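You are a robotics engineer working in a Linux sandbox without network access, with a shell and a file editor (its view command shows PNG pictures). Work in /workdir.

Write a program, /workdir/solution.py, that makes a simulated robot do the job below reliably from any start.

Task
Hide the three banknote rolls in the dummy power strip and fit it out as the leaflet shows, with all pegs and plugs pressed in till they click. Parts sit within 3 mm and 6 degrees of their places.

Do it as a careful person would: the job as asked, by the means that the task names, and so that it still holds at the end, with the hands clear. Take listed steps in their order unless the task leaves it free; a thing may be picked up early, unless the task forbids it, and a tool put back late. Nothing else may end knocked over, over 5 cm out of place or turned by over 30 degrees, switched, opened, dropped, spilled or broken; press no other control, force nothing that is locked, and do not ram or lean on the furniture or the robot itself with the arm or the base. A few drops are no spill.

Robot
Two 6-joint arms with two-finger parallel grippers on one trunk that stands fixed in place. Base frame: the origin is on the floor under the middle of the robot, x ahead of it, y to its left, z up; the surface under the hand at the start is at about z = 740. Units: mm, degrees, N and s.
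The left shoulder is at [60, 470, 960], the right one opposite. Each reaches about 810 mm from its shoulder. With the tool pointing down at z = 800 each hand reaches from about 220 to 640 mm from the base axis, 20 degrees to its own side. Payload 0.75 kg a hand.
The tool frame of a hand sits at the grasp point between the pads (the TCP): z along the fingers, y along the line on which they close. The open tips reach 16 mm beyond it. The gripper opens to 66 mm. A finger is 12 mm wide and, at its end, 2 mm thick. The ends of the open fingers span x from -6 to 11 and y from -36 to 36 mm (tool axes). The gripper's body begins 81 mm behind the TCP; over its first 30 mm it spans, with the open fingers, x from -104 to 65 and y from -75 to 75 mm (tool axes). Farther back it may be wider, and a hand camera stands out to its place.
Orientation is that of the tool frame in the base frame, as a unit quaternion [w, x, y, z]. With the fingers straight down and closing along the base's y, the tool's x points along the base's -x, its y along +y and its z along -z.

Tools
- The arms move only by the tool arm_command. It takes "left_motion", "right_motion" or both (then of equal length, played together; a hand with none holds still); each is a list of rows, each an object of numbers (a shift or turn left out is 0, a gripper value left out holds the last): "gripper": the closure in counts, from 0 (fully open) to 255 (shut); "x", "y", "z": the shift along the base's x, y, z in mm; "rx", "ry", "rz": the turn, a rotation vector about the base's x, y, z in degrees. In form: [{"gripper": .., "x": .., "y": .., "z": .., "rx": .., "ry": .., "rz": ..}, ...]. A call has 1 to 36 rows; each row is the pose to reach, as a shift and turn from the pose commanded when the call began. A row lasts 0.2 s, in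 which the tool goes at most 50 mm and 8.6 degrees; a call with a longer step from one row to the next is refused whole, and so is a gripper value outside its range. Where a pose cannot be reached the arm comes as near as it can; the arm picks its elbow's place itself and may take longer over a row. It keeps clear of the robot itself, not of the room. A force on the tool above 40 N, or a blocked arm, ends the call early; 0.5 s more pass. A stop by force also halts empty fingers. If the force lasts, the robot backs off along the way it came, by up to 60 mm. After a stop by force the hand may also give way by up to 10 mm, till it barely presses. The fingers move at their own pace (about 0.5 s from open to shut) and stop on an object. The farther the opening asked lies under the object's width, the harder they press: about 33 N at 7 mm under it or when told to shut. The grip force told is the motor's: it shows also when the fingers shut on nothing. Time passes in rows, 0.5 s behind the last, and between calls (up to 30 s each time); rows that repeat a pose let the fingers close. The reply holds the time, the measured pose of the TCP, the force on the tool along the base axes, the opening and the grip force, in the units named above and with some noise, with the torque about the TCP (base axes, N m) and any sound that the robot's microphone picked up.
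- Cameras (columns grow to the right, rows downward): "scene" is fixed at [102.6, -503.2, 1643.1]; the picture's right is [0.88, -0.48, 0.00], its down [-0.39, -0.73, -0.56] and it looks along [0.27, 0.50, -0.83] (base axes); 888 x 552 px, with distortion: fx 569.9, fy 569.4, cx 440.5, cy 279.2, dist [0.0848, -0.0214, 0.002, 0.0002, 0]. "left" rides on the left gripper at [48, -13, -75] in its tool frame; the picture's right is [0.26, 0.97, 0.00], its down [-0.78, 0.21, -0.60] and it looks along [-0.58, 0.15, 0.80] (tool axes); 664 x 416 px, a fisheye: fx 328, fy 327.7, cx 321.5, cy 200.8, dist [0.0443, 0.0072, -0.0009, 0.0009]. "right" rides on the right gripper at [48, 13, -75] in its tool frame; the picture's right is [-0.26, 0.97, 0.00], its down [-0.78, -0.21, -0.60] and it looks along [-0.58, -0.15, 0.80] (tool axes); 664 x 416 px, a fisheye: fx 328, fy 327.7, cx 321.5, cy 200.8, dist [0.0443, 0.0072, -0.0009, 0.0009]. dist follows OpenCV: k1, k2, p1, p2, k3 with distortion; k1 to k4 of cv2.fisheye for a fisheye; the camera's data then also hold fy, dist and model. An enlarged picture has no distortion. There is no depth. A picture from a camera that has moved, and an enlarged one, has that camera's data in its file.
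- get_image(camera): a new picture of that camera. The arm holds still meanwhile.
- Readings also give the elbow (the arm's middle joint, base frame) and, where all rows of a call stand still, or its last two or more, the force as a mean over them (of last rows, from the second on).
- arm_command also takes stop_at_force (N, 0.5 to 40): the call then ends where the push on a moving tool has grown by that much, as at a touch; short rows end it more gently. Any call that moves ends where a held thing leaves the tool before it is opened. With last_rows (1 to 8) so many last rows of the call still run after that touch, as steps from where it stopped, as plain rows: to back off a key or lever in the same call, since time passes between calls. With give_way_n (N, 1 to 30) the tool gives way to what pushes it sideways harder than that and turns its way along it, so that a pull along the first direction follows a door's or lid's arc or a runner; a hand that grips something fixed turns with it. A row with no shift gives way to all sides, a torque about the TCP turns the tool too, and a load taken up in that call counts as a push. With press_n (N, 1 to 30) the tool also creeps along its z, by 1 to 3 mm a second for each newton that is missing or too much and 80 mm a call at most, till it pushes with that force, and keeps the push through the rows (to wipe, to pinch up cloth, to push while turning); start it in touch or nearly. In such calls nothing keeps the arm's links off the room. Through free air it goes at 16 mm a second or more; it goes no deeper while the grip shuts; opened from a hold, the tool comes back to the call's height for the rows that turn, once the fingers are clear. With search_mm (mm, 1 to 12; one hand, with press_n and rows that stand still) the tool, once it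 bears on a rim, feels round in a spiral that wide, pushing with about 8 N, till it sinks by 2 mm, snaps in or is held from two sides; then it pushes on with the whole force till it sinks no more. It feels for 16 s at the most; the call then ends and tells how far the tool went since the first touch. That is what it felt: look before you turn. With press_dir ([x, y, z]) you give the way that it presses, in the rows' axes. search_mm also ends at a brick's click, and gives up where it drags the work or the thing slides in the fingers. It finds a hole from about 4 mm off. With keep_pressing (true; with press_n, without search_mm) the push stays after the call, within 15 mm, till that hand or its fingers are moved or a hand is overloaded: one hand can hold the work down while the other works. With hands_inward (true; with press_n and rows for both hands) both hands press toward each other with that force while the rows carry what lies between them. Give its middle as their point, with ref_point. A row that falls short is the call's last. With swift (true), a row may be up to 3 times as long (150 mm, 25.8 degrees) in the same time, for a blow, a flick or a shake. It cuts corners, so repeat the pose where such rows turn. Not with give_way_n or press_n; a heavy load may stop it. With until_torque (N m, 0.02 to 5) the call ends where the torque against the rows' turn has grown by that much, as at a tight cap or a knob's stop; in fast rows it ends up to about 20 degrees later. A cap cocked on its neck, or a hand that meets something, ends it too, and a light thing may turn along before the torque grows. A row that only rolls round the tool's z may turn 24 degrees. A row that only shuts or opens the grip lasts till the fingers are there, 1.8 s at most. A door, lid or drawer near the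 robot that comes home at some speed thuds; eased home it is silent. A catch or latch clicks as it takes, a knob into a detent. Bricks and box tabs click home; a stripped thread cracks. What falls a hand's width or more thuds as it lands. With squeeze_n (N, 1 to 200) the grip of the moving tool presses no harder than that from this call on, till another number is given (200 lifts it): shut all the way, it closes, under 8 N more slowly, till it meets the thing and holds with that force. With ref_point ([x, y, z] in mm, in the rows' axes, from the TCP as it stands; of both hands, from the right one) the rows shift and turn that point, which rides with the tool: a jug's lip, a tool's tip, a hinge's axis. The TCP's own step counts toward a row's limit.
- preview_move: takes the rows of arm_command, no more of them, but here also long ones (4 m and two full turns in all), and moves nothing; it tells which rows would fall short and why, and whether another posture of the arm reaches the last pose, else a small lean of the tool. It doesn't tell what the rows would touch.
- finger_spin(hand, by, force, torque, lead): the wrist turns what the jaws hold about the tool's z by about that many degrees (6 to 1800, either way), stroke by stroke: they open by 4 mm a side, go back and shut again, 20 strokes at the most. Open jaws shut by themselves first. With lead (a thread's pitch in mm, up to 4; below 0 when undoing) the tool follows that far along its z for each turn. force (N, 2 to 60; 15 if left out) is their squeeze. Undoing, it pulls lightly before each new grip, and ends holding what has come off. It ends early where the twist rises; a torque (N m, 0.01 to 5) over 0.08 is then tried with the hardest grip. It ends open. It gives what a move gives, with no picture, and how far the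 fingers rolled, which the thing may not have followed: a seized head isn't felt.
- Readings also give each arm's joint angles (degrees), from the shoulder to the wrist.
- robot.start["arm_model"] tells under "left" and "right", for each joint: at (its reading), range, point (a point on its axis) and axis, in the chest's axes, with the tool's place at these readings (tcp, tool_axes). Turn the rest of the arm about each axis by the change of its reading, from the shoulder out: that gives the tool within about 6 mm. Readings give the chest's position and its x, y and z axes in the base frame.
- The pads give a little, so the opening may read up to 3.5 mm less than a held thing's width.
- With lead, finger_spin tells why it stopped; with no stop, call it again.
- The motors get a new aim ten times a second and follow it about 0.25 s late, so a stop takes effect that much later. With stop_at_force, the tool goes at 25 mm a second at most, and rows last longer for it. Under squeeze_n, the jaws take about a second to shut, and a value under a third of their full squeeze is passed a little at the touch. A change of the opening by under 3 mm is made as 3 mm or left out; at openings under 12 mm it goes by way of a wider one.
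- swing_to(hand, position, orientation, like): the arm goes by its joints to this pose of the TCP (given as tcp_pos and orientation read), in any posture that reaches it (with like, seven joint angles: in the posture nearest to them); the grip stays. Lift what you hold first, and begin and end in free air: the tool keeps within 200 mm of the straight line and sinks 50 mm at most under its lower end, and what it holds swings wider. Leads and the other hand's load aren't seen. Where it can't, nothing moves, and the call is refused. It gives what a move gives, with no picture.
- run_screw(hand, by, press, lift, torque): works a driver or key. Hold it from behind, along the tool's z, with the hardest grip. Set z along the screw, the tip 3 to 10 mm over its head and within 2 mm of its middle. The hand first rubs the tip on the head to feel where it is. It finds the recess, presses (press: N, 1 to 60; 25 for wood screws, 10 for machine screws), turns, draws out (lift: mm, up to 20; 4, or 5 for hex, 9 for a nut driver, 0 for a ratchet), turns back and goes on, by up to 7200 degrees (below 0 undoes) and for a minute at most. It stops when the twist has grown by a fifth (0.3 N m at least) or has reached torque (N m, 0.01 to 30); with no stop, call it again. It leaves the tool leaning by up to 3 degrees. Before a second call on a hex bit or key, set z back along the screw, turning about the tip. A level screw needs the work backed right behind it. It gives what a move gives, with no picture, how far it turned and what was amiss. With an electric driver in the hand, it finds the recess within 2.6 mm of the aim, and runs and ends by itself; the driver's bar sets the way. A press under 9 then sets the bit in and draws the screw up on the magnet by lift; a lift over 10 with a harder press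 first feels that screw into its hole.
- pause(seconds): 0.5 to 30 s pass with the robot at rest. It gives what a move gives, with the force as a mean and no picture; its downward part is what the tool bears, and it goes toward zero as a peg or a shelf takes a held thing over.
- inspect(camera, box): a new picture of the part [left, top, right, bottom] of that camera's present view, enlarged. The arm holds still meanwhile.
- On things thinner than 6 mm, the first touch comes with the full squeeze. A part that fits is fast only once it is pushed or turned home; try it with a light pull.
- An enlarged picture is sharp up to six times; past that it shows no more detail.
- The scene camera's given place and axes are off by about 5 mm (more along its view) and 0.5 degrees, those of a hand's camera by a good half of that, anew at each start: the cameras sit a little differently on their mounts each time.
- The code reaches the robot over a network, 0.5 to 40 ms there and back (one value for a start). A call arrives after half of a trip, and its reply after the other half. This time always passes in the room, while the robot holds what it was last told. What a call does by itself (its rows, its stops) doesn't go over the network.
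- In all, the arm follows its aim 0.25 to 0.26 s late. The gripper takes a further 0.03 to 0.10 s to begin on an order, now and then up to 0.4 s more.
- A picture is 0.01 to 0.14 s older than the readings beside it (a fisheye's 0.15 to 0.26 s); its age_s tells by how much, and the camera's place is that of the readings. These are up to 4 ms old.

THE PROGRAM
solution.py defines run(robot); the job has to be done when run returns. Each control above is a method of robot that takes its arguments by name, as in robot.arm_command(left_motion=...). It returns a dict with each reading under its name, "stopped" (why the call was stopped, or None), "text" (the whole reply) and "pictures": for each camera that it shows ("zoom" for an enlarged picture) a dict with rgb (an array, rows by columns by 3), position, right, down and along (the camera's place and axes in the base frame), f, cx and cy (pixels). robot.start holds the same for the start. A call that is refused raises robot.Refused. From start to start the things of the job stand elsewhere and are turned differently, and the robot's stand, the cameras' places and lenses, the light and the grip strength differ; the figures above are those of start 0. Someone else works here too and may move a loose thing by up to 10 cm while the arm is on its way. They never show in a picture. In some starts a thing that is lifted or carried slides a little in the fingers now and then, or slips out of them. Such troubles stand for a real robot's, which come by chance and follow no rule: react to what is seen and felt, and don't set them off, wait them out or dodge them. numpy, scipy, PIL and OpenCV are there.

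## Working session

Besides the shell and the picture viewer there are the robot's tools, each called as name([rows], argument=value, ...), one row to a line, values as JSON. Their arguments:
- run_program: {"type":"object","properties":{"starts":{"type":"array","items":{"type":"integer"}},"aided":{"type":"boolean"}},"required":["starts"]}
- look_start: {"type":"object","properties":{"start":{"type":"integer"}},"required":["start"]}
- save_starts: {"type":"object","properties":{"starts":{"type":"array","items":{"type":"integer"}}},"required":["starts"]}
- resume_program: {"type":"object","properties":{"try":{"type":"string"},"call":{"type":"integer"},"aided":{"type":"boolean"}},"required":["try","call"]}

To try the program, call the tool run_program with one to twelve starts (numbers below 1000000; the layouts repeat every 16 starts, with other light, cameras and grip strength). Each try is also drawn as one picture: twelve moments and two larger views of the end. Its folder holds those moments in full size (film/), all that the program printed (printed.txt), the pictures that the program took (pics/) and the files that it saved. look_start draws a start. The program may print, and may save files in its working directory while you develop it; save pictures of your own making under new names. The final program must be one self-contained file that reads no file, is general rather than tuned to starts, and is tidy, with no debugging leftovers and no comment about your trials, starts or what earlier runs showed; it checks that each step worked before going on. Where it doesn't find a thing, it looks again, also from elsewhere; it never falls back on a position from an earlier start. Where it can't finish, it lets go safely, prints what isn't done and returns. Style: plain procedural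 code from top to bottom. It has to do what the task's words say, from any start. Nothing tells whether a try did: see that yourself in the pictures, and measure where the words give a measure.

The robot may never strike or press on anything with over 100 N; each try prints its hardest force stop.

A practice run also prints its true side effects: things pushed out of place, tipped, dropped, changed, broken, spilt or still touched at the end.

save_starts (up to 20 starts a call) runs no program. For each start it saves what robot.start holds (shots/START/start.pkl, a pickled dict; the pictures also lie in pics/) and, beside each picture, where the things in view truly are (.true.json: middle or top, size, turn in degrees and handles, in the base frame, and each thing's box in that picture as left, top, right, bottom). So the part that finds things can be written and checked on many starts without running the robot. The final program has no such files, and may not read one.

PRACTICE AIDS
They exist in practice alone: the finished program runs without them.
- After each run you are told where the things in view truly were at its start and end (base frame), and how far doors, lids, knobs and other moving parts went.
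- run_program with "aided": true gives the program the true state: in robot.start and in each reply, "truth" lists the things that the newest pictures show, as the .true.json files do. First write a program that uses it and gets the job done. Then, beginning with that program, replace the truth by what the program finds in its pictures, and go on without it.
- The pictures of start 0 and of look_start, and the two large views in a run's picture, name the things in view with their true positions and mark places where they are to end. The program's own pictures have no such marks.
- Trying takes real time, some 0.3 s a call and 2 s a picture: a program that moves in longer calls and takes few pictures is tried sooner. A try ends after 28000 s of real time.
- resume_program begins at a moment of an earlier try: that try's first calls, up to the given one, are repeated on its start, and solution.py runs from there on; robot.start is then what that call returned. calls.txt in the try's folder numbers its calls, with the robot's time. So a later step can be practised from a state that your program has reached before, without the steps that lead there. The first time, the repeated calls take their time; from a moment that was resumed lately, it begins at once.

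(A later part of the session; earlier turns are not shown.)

```bash
cd /workdir && ls -la . src dev && wc -l src/*.py && cat src/a_geometry.py src/b_parts.py
```

```text
.:
total 92
drwxr-xr-x  9 agent agent  4096 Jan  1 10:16 .
drwxr-xr-x 22 root  root   4096 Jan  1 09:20 ..
drwxr-xr-x  2 agent agent  4096 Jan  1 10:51 dev
drwxr-xr-x  2 agent agent  4096 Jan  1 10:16 old
drwxr-xr-x  2 agent agent  4096 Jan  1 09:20 pics
drwxr-xr-x 29 agent agent  4096 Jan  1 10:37 runs
drwxr-xr-x 18 agent agent  4096 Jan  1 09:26 shots
-rw-r--r--  1 agent agent 55745 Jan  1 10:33 solution.py
drwxr-xr-x  2 agent agent  4096 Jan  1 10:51 src
drwxr-xr-x  3 agent agent  4096 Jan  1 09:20 start0

dev:
total 19380
drwxr-xr-x 2 agent agent    4096 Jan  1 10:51 .
drwxr-xr-x 9 agent agent    4096 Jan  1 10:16 ..
-rw-r--r-- 1 agent agent    1879 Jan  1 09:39 P.json
-rw-r--r-- 1 agent agent    2402 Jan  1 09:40 P2.json
-rw-r--r-- 1 agent agent 2046279 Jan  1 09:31 a.png
-rw-r--r-- 1 agent agent    3379 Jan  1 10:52 a.txt
-rw-r--r-- 1 agent agent 2951770 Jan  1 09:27 b.png
-rw-r--r-- 1 agent agent    3547 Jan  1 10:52 b.txt
-rw-r--r-- 1 agent agent    2714 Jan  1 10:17 boards.pkl
-rw-r--r-- 1 agent agent    1702 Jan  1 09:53 camfit.py
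-rw-r--r-- 1 agent agent  114072 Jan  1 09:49 camfit_005_start0.pkl
-rw-r--r-- 1 agent agent  114072 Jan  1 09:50 camfit_005_start14.pkl
-rw-r--r-- 1 agent agent  114072 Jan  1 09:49 camfit_005_start9.pkl
-rw-r--r-- 1 agent agent   53358 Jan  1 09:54 camfit_006_start4.pkl
-rw-r--r-- 1 agent agent     762 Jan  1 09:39 cams.pkl
-rw-r--r-- 1 agent agent  647773 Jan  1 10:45 colours.pkl
-rw-r--r-- 1 agent agent    2737 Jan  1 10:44 colours.py
-rw-r--r-- 1 agent agent    1599 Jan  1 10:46 det.py
-rw-r--r-- 1 agent agent     612 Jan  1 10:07 e1.py
-rw-r--r-- 1 agent agent    3225 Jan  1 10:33 e2.py
-rw-r--r-- 1 agent agent    1395 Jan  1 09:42 exp_head.py
-rw-r--r-- 1 agent agent    1849 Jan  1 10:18 finger.pkl
-rw-r--r-- 1 agent agent    3293 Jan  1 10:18 fingerfit.py
-rw-r--r-- 1 agent agent    2168 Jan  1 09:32 harness.py
-rw-r--r-- 1 agent agent   60478 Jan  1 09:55 hull.npz
-rw-r--r-- 1 agent agent    2325 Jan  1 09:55 hull.py
-rw-r--r-- 1 agent agent     973 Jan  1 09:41 kin1.py
-rw-r--r-- 1 agent agent     517 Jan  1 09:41 kin2.py
-rw-r--r-- 1 agent agent    2256 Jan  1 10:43 label.py
-rw-r--r-- 1 agent agent   78606 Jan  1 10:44 labels.pkl
-rw-r--r-- 1 agent agent    1871 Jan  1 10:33 lib.py
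-rw-r--r-- 1 agent agent 2865232 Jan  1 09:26 m0.png
-rw-r--r-- 1 agent agent 2658171 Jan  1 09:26 m1.png
-rw-r--r-- 1 agent agent 2605124 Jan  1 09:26 m2.png
-rw-r--r-- 1 agent agent 2461622 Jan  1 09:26 m3.png
-rw-r--r-- 1 agent agent    3729 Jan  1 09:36 measure1.py
-rw-r--r-- 1 agent agent    3583 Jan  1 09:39 measure2.py
-rw-r--r-- 1 agent agent     745 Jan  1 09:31 mont.py
-rw-r--r-- 1 agent agent    1041 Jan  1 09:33 ortho.py
-rw-r--r-- 1 agent agent    4516 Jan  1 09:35 params.py
-rw-r--r-- 1 agent agent    2069 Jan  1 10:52 plan.py
-rw-r--r-- 1 agent agent    1105 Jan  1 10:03 plot.py
-rw-r--r-- 1 agent agent     617 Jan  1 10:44 show.py
-rw-r--r-- 1 agent agent     783 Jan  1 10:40 t.py
-rw-r--r-- 1 agent agent     372 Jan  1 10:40 t2.py
-rw-r--r-- 1 agent agent    1017 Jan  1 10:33 tap.py
-rw-r--r-- 1 agent agent 2910105 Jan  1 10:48 v.png

src:
total 96
drwxr-xr-x 2 agent agent  4096 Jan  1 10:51 .
drwxr-xr-x 9 agent agent  4096 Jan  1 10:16 ..
-rw-r--r-- 1 agent agent  8434 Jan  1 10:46 a_geometry.py
-rw-r--r-- 1 agent agent 11550 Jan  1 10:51 b_parts.py
-rw-r--r-- 1 agent agent 11445 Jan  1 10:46 c_vision.py
-rw-r--r-- 1 agent agent  3939 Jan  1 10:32 d_kinematics.py
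-rw-r--r-- 1 agent agent  9297 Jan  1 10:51 e_arms.py
-rw-r--r-- 1 agent agent  6761 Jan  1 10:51 f_look.py
-rw-r--r-- 1 agent agent  6722 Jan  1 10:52 g_space.py
-rw-r--r-- 1 agent agent 11950 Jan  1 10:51 h_find.py
-rw-r--r-- 1 agent agent  6719 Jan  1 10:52 i_plan.py
  200 src/a_geometry.py
  242 src/b_parts.py
  217 src/c_vision.py
   85 src/d_kinematics.py
  208 src/e_arms.py
  155 src/f_look.py
  142 src/g_space.py
  223 src/h_find.py
  118 src/i_plan.py
 1590 total
import itertools
import time

import cv2
import numpy as np
from scipy.spatial import ConvexHull
from scipy.spatial.transform import Rotation

# ---------------------------------------------------------------- frames
# Lengths are in mm and angles in degrees. A pose is a 4 x 4 matrix; a step is a shift and a rotation vector.

EX, EY, EZ = np.eye(3)
RANDOM = np.random.default_rng(1)


def frame(rot=np.eye(3), pos=(0, 0, 0)):
    pose = np.eye(4)
    pose[:3, :3] = rot
    pose[:3, 3] = pos
    return pose


def shift(*pos):
    return frame(pos=np.hstack(pos))


def turn(axis, degrees):
    return frame(cv2.Rodrigues(np.radians(degrees) * np.asarray(axis, float))[0])


def inverse(pose):
    rot = pose[:3, :3].T
    return frame(rot, -rot @ pose[:3, 3])


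def apply(pose, points):
    return np.asarray(points, float) @ pose[:3, :3].T + pose[:3, 3]


def length(vectors):
    return np.sqrt(np.sum(np.square(vectors), -1))


def unit(vectors):
    return vectors / np.maximum(length(vectors), 1e-9)[..., None]


def motion(pivot, step):
    """The rigid motion that turns about the pivot and then shifts."""
    return shift(pivot + step[:3]) @ turn(step[3:], 1) @ shift(-pivot)


def nudged(pose, step):
    return motion(pose[:3, 3], step) @ pose


def step_between(start, end):
    rot = Rotation.from_matrix(end[:3, :3] @ start[:3, :3].T)
    return np.r_[end[:3, 3] - start[:3, 3], rot.as_rotvec(degrees=True)]


def distance(a, b):
    """How far two poses are apart, in mm and in degrees."""
    return length(step_between(a, b).reshape(2, 3))


def spread(*sigmas):
    """A step's covariance from six standard deviations, or from one for its shift and one for its turn."""
    return np.diag(np.repeat(sigmas, 6 // len(sigmas)) ** 2.0)


# ---------------------------------------------------------------- shapes
# A shape has convex solids, which hide and collide, and samples of its edges, of its turned outlines
# and of its coloured faces, which are compared with pictures. A body is a shape with a pose.

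# Mean and spread of log(red / green), log(blue / green) and log(brightness), each less that of the board.
TINTS = {'board': (0, -0.01, -0.05, 0.03, 0.06, 0.35), 'wood': (0.05, -0.22, 0.15, 0.04, 0.09, 0.5),
         'grey': (-0.17, 0.15, 0.42, 0.03, 0.06, 0.28), 'white': (-0.13, 0.08, 0.7, 0.03, 0.08, 0.27),
         'black': (-0.15, 0.14, -0.5, 0.05, 0.07, 0.3), 'red': (0.8, -0.02, -0.15, 0.2, 0.1, 0.3),
         'yellow': (0.05, -0.95, 0.15, 0.07, 0.2, 0.3), 'green': (-0.74, -0.3, -0.1, 0.13, 0.08, 0.3),
         'blue': (-0.6, 0.61, 0, 0.08, 0.09, 0.25), 'note': (-0.39, 0.37, 0.35, 0.09, 0.09, 0.27),
         'pink': (0.22, 0.23, 0.38, 0.06, 0.07, 0.28), 'teal': (-0.82, 0.17, 0.12, 0.17, 0.07, 0.33),
         'purple': (0.18, 0.62, -0.12, 0.06, 0.15, 0.3)}
COLOURS = list(TINTS)


def new_shape():
    return {'corners': [], 'planes': [], 'edges': [], 'outlines': [], 'faces': []}


def finished(shape):
    sizes = {'corners': (24, 3), 'planes': (14, 4), 'edges': (14,), 'outlines': (7,), 'faces': (8,)}
    return {key: np.array(shape[key], float).reshape((-1,) + size) for key, size in sizes.items()}


def fractions(span, pitch):
    count = max(1, int(span / pitch + 0.43))
    return (np.arange(count) + 0.5) / count


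def grid(*axes):
    return np.array(list(itertools.product(*axes)), float)


def add_solid(shape, corners):
    planes = ConvexHull(corners).equations
    repeated = np.tril(planes[:, :3] @ planes[:, :3].T > 0.99999, -1).any(1)
    shape['corners'].append(np.resize(corners, (24, 3)))
    shape['planes'].append(np.resize(planes[~repeated], (14, 4)))


def add_block(shape, low, high):
    add_solid(shape, grid(*zip(low, high)))


def add_edge(shape, start, end, normal_a, normal_b, radius=0.0, pitch=2.5):
    """A straight edge between two faces, rounded with the radius."""
    start, end = np.array(start, float), np.array(end, float)
    span = length(end - start)
    for t in fractions(span, pitch):
        shape['edges'].append(np.r_[start + t * (end - start), (end - start) / span, normal_a, normal_b, radius, pitch])


def add_patch(shape, low, high, normal, colour, pitch=4.0):
    for point in grid(*[a + (b - a) * fractions(abs(b - a), pitch) for a, b in zip(low, high)]):
        shape['faces'].append(np.r_[point, normal, COLOURS.index(colour), pitch ** 2])


def add_box_edges(shape, low, high, radius=0.0, pitch=2.5, without=None):
    """A box's edges; `without` is the z side (-1 or 1) whose edges do not show."""
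    middle, half, axes = np.add(low, high) / 2, np.subtract(high, low) / 2 - radius, np.eye(3)
    for along, sign_a, sign_b in itertools.product(range(3), (-1, 1), (-1, 1)):
        a, b = sign_a * axes[(along + 1) % 3], sign_b * axes[(along + 2) % 3]
        if a[2] + b[2] != without:
            centre, reach = middle + (a + b) * half, axes[along] * half
            add_edge(shape, centre - reach, centre + reach, a, b, radius, pitch)


def add_box(shape, low, high, colour, radius=0.0, pitch=2.5, without=None):
    add_block(shape, np.add(low, 0.3 * radius), np.subtract(high, 0.3 * radius))
    add_box_edges(shape, low, high, radius, pitch, without)
    middle, half = np.add(low, high) / 2, np.subtract(high, low) / 2
    for normal in np.vstack([np.eye(3), -np.eye(3)]):
        if normal[2] != without:
            centre, reach = middle + normal * half, (1 - np.abs(normal)) * (half - radius / 2)
            add_patch(shape, centre - reach, centre + reach, normal, colour, 2 * pitch)


def add_opening(shape, x, y, half_x, half_y, z, pitch=3.0):
    """The rim of a rectangular pocket in a level face."""
    for side in (-1, 1):
        add_edge(shape, (x + side * half_x, y - half_y, z), (x + side * half_x, y + half_y, z), EZ, -side * EX, 0, pitch)
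        add_edge(shape, (x - half_x, y + side * half_y, z), (x + half_x, y + side * half_y, z), EZ, -side * EY, 0, pitch)


def add_ring(shape, x, y, z, radius, up=1, hole=False, pitch=2.0):
    """The level rim of a cylinder or of a hole."""
    for angle in 2 * np.pi * fractions(2 * np.pi * radius, pitch):
        radial = np.array([np.cos(angle), np.sin(angle), 0])
        shape['edges'].append(np.r_[np.array([x, y, z]) + radius * radial, np.cross(EZ, radial), up * EZ,
                                    up * EZ if hole else radial, 0, pitch])


def add_turned(shape, x, y, profile, colour, pitch=2.0):
    """A surface of revolution about an upright axis, from (z, radius) pairs going upward."""
    for (z0, r0), (z1, r1) in zip(profile, profile[1:]):
        span = np.hypot(z1 - z0, r1 - r0)
        out, up = (z1 - z0) / span, (r0 - r1) / span
        add_solid(shape, np.array([(x + r * np.cos(a), y + r * np.sin(a), z)
                                   for z, r in ((z0, r0), (z1, r1)) for a in np.arange(12) * np.pi / 6]))
        for t in fractions(span, pitch):
            shape['outlines'].append([x, y, z0 + t * (z1 - z0), r0 + t * (r1 - r0), out, up, pitch])
        for t in fractions(span, 2 * pitch):
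            radius = r0 + t * (r1 - r0)
            angles = 2 * np.pi * fractions(max(2 * np.pi * radius, 16 * pitch), 2 * pitch)
            for c, s in zip(np.cos(angles), np.sin(angles)):
                shape['faces'].append([x + radius * c, y + radius * s, z0 + t * (z1 - z0), out * c, out * s, up,
                                       COLOURS.index(colour), 4 * np.pi * radius * pitch / len(angles)])


def solids_of(bodies):
    """The corners and the planes of all solids of the bodies."""
    return (np.concatenate([apply(pose, shape['corners']) for shape, pose in bodies]),
            np.concatenate([shape['planes'] @ inverse(pose) for shape, pose in bodies]))


def hidden(points, eye, bodies):
    """Which points have a solid between them and the eye."""
    corners, planes = solids_of(bodies)
    centres = corners.mean(1)
    radii = length(corners - centres[:, None]).max(1)
    ways = points - eye
    along = unit(ways) @ (centres - eye).T
    i, j = np.nonzero((length(centres - eye) ** 2 - along ** 2 < radii ** 2) & (along - radii < length(ways)[:, None]))
    slopes = (planes[j, :, :3] @ ways[i, :, None])[..., 0] + 1e-9
    crossings = -(planes @ np.r_[eye, 1])[j] / slopes
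    enter, leave = np.where(slopes < 0, crossings, 0).max(1), np.where(slopes > 0, crossings, 1).min(1)
    blocked = np.zeros(len(points), bool)
    blocked[i[np.maximum(enter, 0) < np.minimum(leave, 1)]] = True
    return blocked


# ---------------------------------------------------------------- the things of the job
# All places are given in the board's frame, which lies on the board's surface under the middle of the
# strip's base, with y along the strip toward its dark end.

PITCH = 54.0
PEG_HOLE = 148.0
BASE_TOP = 30.0
TABLE = -8.0
PLUG_HOLDERS = [(x, y) for x in (30, -65) for y in (-240, -325)]
PEG_HOLDERS = [(-170, -240), (-170, -300)]
STICK_HOLDER = (-170, -365, 13)
ROLL_HOLDERS = [(x, 245) for x in (40, -20, -80)]
ROLL_CRADLES = [(0, 82), (0, 0), (0, -82)]


def add_cradle(shape, x, y, floor):
    for end in (-1, 1):
        add_block(shape, (x - 6, y + 33.5 * end, floor), (x + 6, y + 36 * end, floor + 11))
        for side in (-1, 1):
            add_block(shape, (x + 12 * side, y + 20 * end, floor), (x + 15 * side, y + 23 * end, floor + 11))


def board_shape():
    shape = new_shape()
    add_block(shape, (-234, -419.3, TABLE), (84, 419.3, 0))
    add_box_edges(shape, (-234, -419.3, TABLE), (84, 419.3, 0), 0, 6, without=-1)
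    add_opening(shape, -75, 0, 154, 414.2, 0, 6)
    add_patch(shape, (-222, -407, 0), (72, 407, 0), EZ, 'board', 20)
    add_box_edges(shape, (-29, -162, 0), (29, 162, BASE_TOP), 0, 4, without=-1)
    add_opening(shape, 0, 0, 26.6, 134.2, BASE_TOP, 4)
    add_block(shape, (-29, -162, 0), (29, 162, 3))
    for side in (-1, 1):
        add_block(shape, (26.6 * side, -162, 0), (29 * side, 162, BASE_TOP))
        add_block(shape, (-29, 134.2 * side, 0), (29, 162 * side, BASE_TOP))
        add_ring(shape, 0, PEG_HOLE * side, BASE_TOP, 3.4, hole=True)
        add_edge(shape, (29 * side, -138, 0), (29 * side, 138, 0), side * EX, -EZ, 0, 4)
    for x, y in PLUG_HOLDERS:
        add_box(shape, (x - 13, y - 18, 0), (x + 13, y + 18, 20), 'wood', 0.4, 4)
        for side in (-1, 1):
            add_ring(shape, x, y + 9.5 * side, 20, 3, hole=True)
    for x, y in PEG_HOLDERS:
        add_box(shape, (x - 11, y - 11, 0), (x + 11, y + 11, 35), 'wood', 0.4, 4)
        add_ring(shape, x, y, 35, 3.8, hole=True)
    for (x, y), floor in zip(ROLL_HOLDERS + ROLL_CRADLES, (0, 0, 0, 3, 3, 3)):
        add_cradle(shape, x, y, floor)
    x, y, z = STICK_HOLDER
    add_box(shape, (x - 9, y - 13, 0), (x + 9, y + 13, z), 'wood', 0.4, 4)
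    return finished(shape)


def add_grid(shape, half, bottom, top, colour):
    """The rails, ribs and pierced ends round a row of five square openings."""
    borders = [-162] + [k * PITCH + side * half for k in range(-2, 3) for side in (-1, 1)] + [162]
    for y0, y1 in zip(borders[::2], borders[1::2]):
        add_block(shape, (-29, y0, bottom), (29, y1, top))
        add_patch(shape, (-24, y0 + 2, top), (24, y1 - 2, top), EZ, colour, 10)
    for k in range(-2, 3):
        add_opening(shape, 0, k * PITCH, half, half, top, 4)
    for side in (-1, 1):
        add_block(shape, (side * half, -162, bottom), (side * 29, 162, top))
        add_patch(shape, (side * half, -160, top), (side * 29, 160, top), EZ, colour, 10)
        add_ring(shape, 0, side * PEG_HOLE, top, 3.7, hole=True)


def deck_shape():
    shape = new_shape()
    add_box_edges(shape, (-29, -162, 4.6), (29, 162, 16), 0, 4)
    add_block(shape, (-26, -133, 0), (26, 133, 5))
    add_block(shape, (-29, -162, 5), (29, 162, 10))
    add_grid(shape, 21.5, 10, 16, 'grey')
    return finished(shape)


def face_frame_shape():
    shape = new_shape()
    add_box_edges(shape, (-29, -162, 0), (29, 162, 12), 0, 4)
    add_grid(shape, 19.2, 0, 12, 'white')
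    return finished(shape)


def insert_shape(colour):
    shape = new_shape()
    add_box(shape, (-21, -21, 0), (21, 21, 6), colour, 0.5)
    add_box(shape, (-18.5, -18.5, 6), (18.5, 18.5, 23.5), colour, 0.3, without=-1)
    if colour == 'black':
        add_box(shape, (-12, -8, 22.5), (12, 8, 27.6), 'red', 1, without=-1)
    else:
        for side in (-1, 1):
            add_ring(shape, 0, 9.5 * side, 23.5, 2.45, hole=True, pitch=0.8)
    return finished(shape)


def roll_shape():
    shape = new_shape()
    add_turned(shape, 0, 0, [(-32.3, 10), (-31.3, 11), (31.3, 11), (32.3, 10)], 'note')
    for side in (-1, 1):
        add_ring(shape, 0, 0, 32.2 * side, 10.4, side)
    return finished(shape)


def peg_shape():
    shape = new_shape()
    add_turned(shape, 0, 0, [(-34.6, 1), (-31.6, 2.9), (0, 2.9)], 'black', 1.5)
    add_turned(shape, 0, 0, [(0, 8.9), (10, 8.9)], 'black', 1.5)
    add_ring(shape, 0, 0, -34.6, 1, -1, pitch=1)
    add_ring(shape, 0, 0, 0, 8.8, -1)
    add_ring(shape, 0, 0, 10, 8.8)
    add_patch(shape, (-6, -6, 10), (6, 6, 10), EZ, 'black')
    return finished(shape)


def plug_shape(name):
    shape = new_shape()
    for side in (-1, 1):
        add_turned(shape, 0, 9.5 * side, [(-19, 0.8), (-17, 2), (0, 2)], 'grey', 1.5)
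        add_ring(shape, 0, 9.5 * side, -19, 0.8, -1, pitch=1)
    if name == 'charger':
        add_box(shape, (-13, -18, 0), (13, 18, 42), 'white', 0.7)
        add_opening(shape, 0, 0, 2.75, 6.4, 42, 1.5)
    elif name == 'adaptor':
        add_box(shape, (-16, -21, 0), (16, 21, 48), 'black', 3)
    elif name == 'repeller':
        add_box(shape, (-20, -20, 0), (20, 20, 30), 'teal', 4)
    else:
        dome = [(23 + 19 * np.sin(a), 19 * np.cos(a)) for a in np.radians(np.arange(0, 89, 11))]
        add_turned(shape, 0, 0, [(0, 20), (18, 20)], 'pink')
        add_turned(shape, 0, 0, [(18, 19)] + dome, 'white')
        add_ring(shape, 0, 0, 0, 20, -1)
        add_ring(shape, 0, 0, 18, 20)
        add_patch(shape, (-13, -13, 0), (13, 13, 0), -EZ, 'pink', 6)
    return finished(shape)


def stick_shape():
    shape = new_shape()
    add_box(shape, (-2.25, -6, -11), (2.25, 6, 0), 'grey', 0, 1.5, without=1)
    add_box(shape, (-4.5, -8.5, 0), (4.5, 8.5, 22), 'purple', 1, 2)
    add_box(shape, (-4.5, -8.5, 22), (4.5, 8.5, 46), 'white', 2.5, 2)
    return finished(shape)


def leaflet_shape():
    shape = new_shape()
    add_block(shape, (0, -210, 0), (3, 210, 297))
    add_box_edges(shape, (0, -210, 0), (3, 210, 297), 0, 8)
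    return finished(shape)


def block_shape(*blocks):
    shape = new_shape()
    for low, high in blocks:
        add_block(shape, low, high)
    return finished(shape)


def finger_shape(side):
    """A finger in the tool's frame, with its inner face at y = 0."""
    sections = [(16, -0.8, 9.4, 0, 2.5), (-10, -11, 15, 2, 16.5), (-40, -22, 23, 5, 27), (-66, -26, 26, 5, 28)]
    shape = new_shape()
    for pair in zip(sections, sections[1:]):
        add_solid(shape, np.vstack([grid((x0, x1), (side * y0, side * y1), [z]) for z, x0, x1, y0, y1 in pair]))
    return finished(shape)


def finger_lines(width):
    """The edges of the fingers that their own camera sees as outlines."""
    shape = new_shape()
    for side in (-1, 1):
        for start, end, outward in (((8.3, 0, 16), (0.4, 0, 16), (0, -1, 0)), ((9.7, 3.3, 14), (14.7, 12.6, -10), (1, 1, 0)),
                                    ((-1.3, 0.2, 14), (-16.8, 4.5, -29), (0, -1, 0))):
            start, end = (np.add(point, (0, width / 2, 0)) * (1, side, 1) for point in (start, end))
            sight = unit(start - (48, 0, -75))
            normal = unit(np.cross(end - start, sight))
            normal *= np.sign(normal @ np.multiply(outward, (1, side, 1)))
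            add_edge(shape, start, end, unit(normal - sight), unit(normal + sight), 0, 1.5)
    return finished(shape)


BOARD = (board_shape(), frame())
LEAFLET = leaflet_shape()
STAND = block_shape(((-240, -595, 790), (174, 595, 835)), ((-260, -70, 835), (-110, 70, 1600)))
WALL = block_shape(((-800, 630, TABLE), (500, 700, 900)))
BASE = block_shape(((-31, -164, 0), (31, 164, BASE_TOP + 1)))
PINCH = np.array([4.3, 0, 12])
FINGERS = {side: finger_shape(side) for side in (-1, 1)}
PALM = block_shape(((-38, -75, -104), (31, 75, -66)), ((-114, -36, -133), (-30, 36, -93)),
                   ((-30, -30, -225), (30, 30, -104)))
LENS = block_shape(((31, -25, -112), (67, 25, -69)))
LINK = block_shape(((-30, -32, -40), (330, 32, 40)))


def new_part(name, shape, colour, rests, sites, folds, seat, under=None):
    """Rests are (tilt, roll) pairs, sites are (height, heading of the jaws, width) and folds count its symmetry.

    The seat is its final pose, in the frame of the part under it or else in the board's.
    """
    faces = shape['faces']
    middle = np.average(faces[:, :3], 0, faces[:, 7]) * EZ
    points = np.vstack([shape['corners'].reshape(-1, 3), faces[:, :3]])
    rests = [turn(EY, tilt) @ turn(EZ, roll) @ shift(-middle) for tilt, roll in rests]
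    return {'name': name, 'shape': shape, 'colour': COLOURS.index(colour), 'middle': middle,
            'points': points[ConvexHull(points).vertices], 'radius': length(points - middle).max(),
            'rests': [shift(0, 0, -apply(rest, points)[:, 2].min()) @ rest for rest in rests], 'sites': sites,
            'twins': np.array([turn(EZ, 360 * k / folds) for k in range(folds)]), 'seat': seat, 'under': under,
            'pose': None, 'last': None, 'doubt': None, 'seated': False, 'homes': [], 'setbacks': 0}


def box_sites(heights, across_x, across_y):
    return [(z, heading, width) for z in heights for heading, width in ((0, across_x), (90, across_y))]


def new_parts():
    parts, lying = [], [(90, 0), (90, 90)]
    for k, (cradle, holder) in enumerate(zip(ROLL_CRADLES, ROLL_HOLDERS)):
        parts.append(new_part('roll %d' % (k + 1), roll_shape(), 'note', [(90, 0), (0, 0)], [(0, 0, 22), (10, 0, 22), (-10, 0, 22)], 24,
                              shift(cradle, 14) @ turn(EX, 90)))
        parts[-1]['homes'] = [shift(holder, 11) @ turn(EX, 90)]
    parts.append(new_part('deck', deck_shape(), 'grey', [(0, 0)], [], 2, shift(0, 0, BASE_TOP - 4.6)))
    parts[-1]['homes'] = [shift(-93, 0, 0)]
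    for k, colour in enumerate(('black', 'red', 'yellow', 'green', 'blue')):
        parts.append(new_part('switch' if k == 0 else colour + ' socket', insert_shape(colour), colour,
                              [(0, 0), (180, 0), (98, 0), (98, 90)], box_sites([17], 37, 37) + box_sites([4], 42, 42), 2,
                              shift(0, (2 - k) * PITCH, 10), 'deck'))
    parts.append(new_part('frame', face_frame_shape(), 'white', [(0, 0)], [], 2, shift(0, 0, 16), 'deck'))
    parts[-1]['homes'] = [shift(-185, 0, 0)]
    for side, name in ((1, 'left peg'), (-1, 'right peg')):
        parts.append(new_part(name, peg_shape(), 'black', [(90, 0), (78, 0), (180, 0)], [(5.5, 0, 17.8)], 24,
                              shift(0, side * PEG_HOLE, 12), 'frame'))
        parts[-1]['homes'] = [shift(holder, 35) for holder in PEG_HOLDERS]
    round_sites = [(z, heading, width) for z, width in ((10, 40), (23, 38)) for heading in range(0, 180, 15)]
    for name, colour, rests, sites, socket in (
            ('charger', 'white', lying + [(180, 0)], box_sites([14, 23, 33], 26, 36), 'red'),
            ('adaptor', 'black', lying + [(180, 0)], box_sites([16, 27, 38], 32, 42), 'yellow'),
            ('night light', 'pink', [(93, roll) for roll in range(0, 180, 30)] + [(45, 0), (61, 90)], round_sites, 'green'),
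            ('repeller', 'teal', lying + [(180, 0), (45, 0), (61, 90)], box_sites([12, 20], 40, 40), 'blue')):
        parts.append(new_part(name, plug_shape(name), colour, rests, sites, 2, shift(0, 0, 23.5), socket + ' socket'))
        parts[-1]['homes'] = [shift(holder, 20) for holder in PLUG_HOLDERS]
    parts.append(new_part('stick', stick_shape(), 'purple', lying, box_sites([14, 26, 38], 9, 17), 2, shift(0, 0, 42), 'charger'))
    parts[-1]['homes'] = [shift(STICK_HOLDER)]
    return {part['name']: part for part in parts}
```

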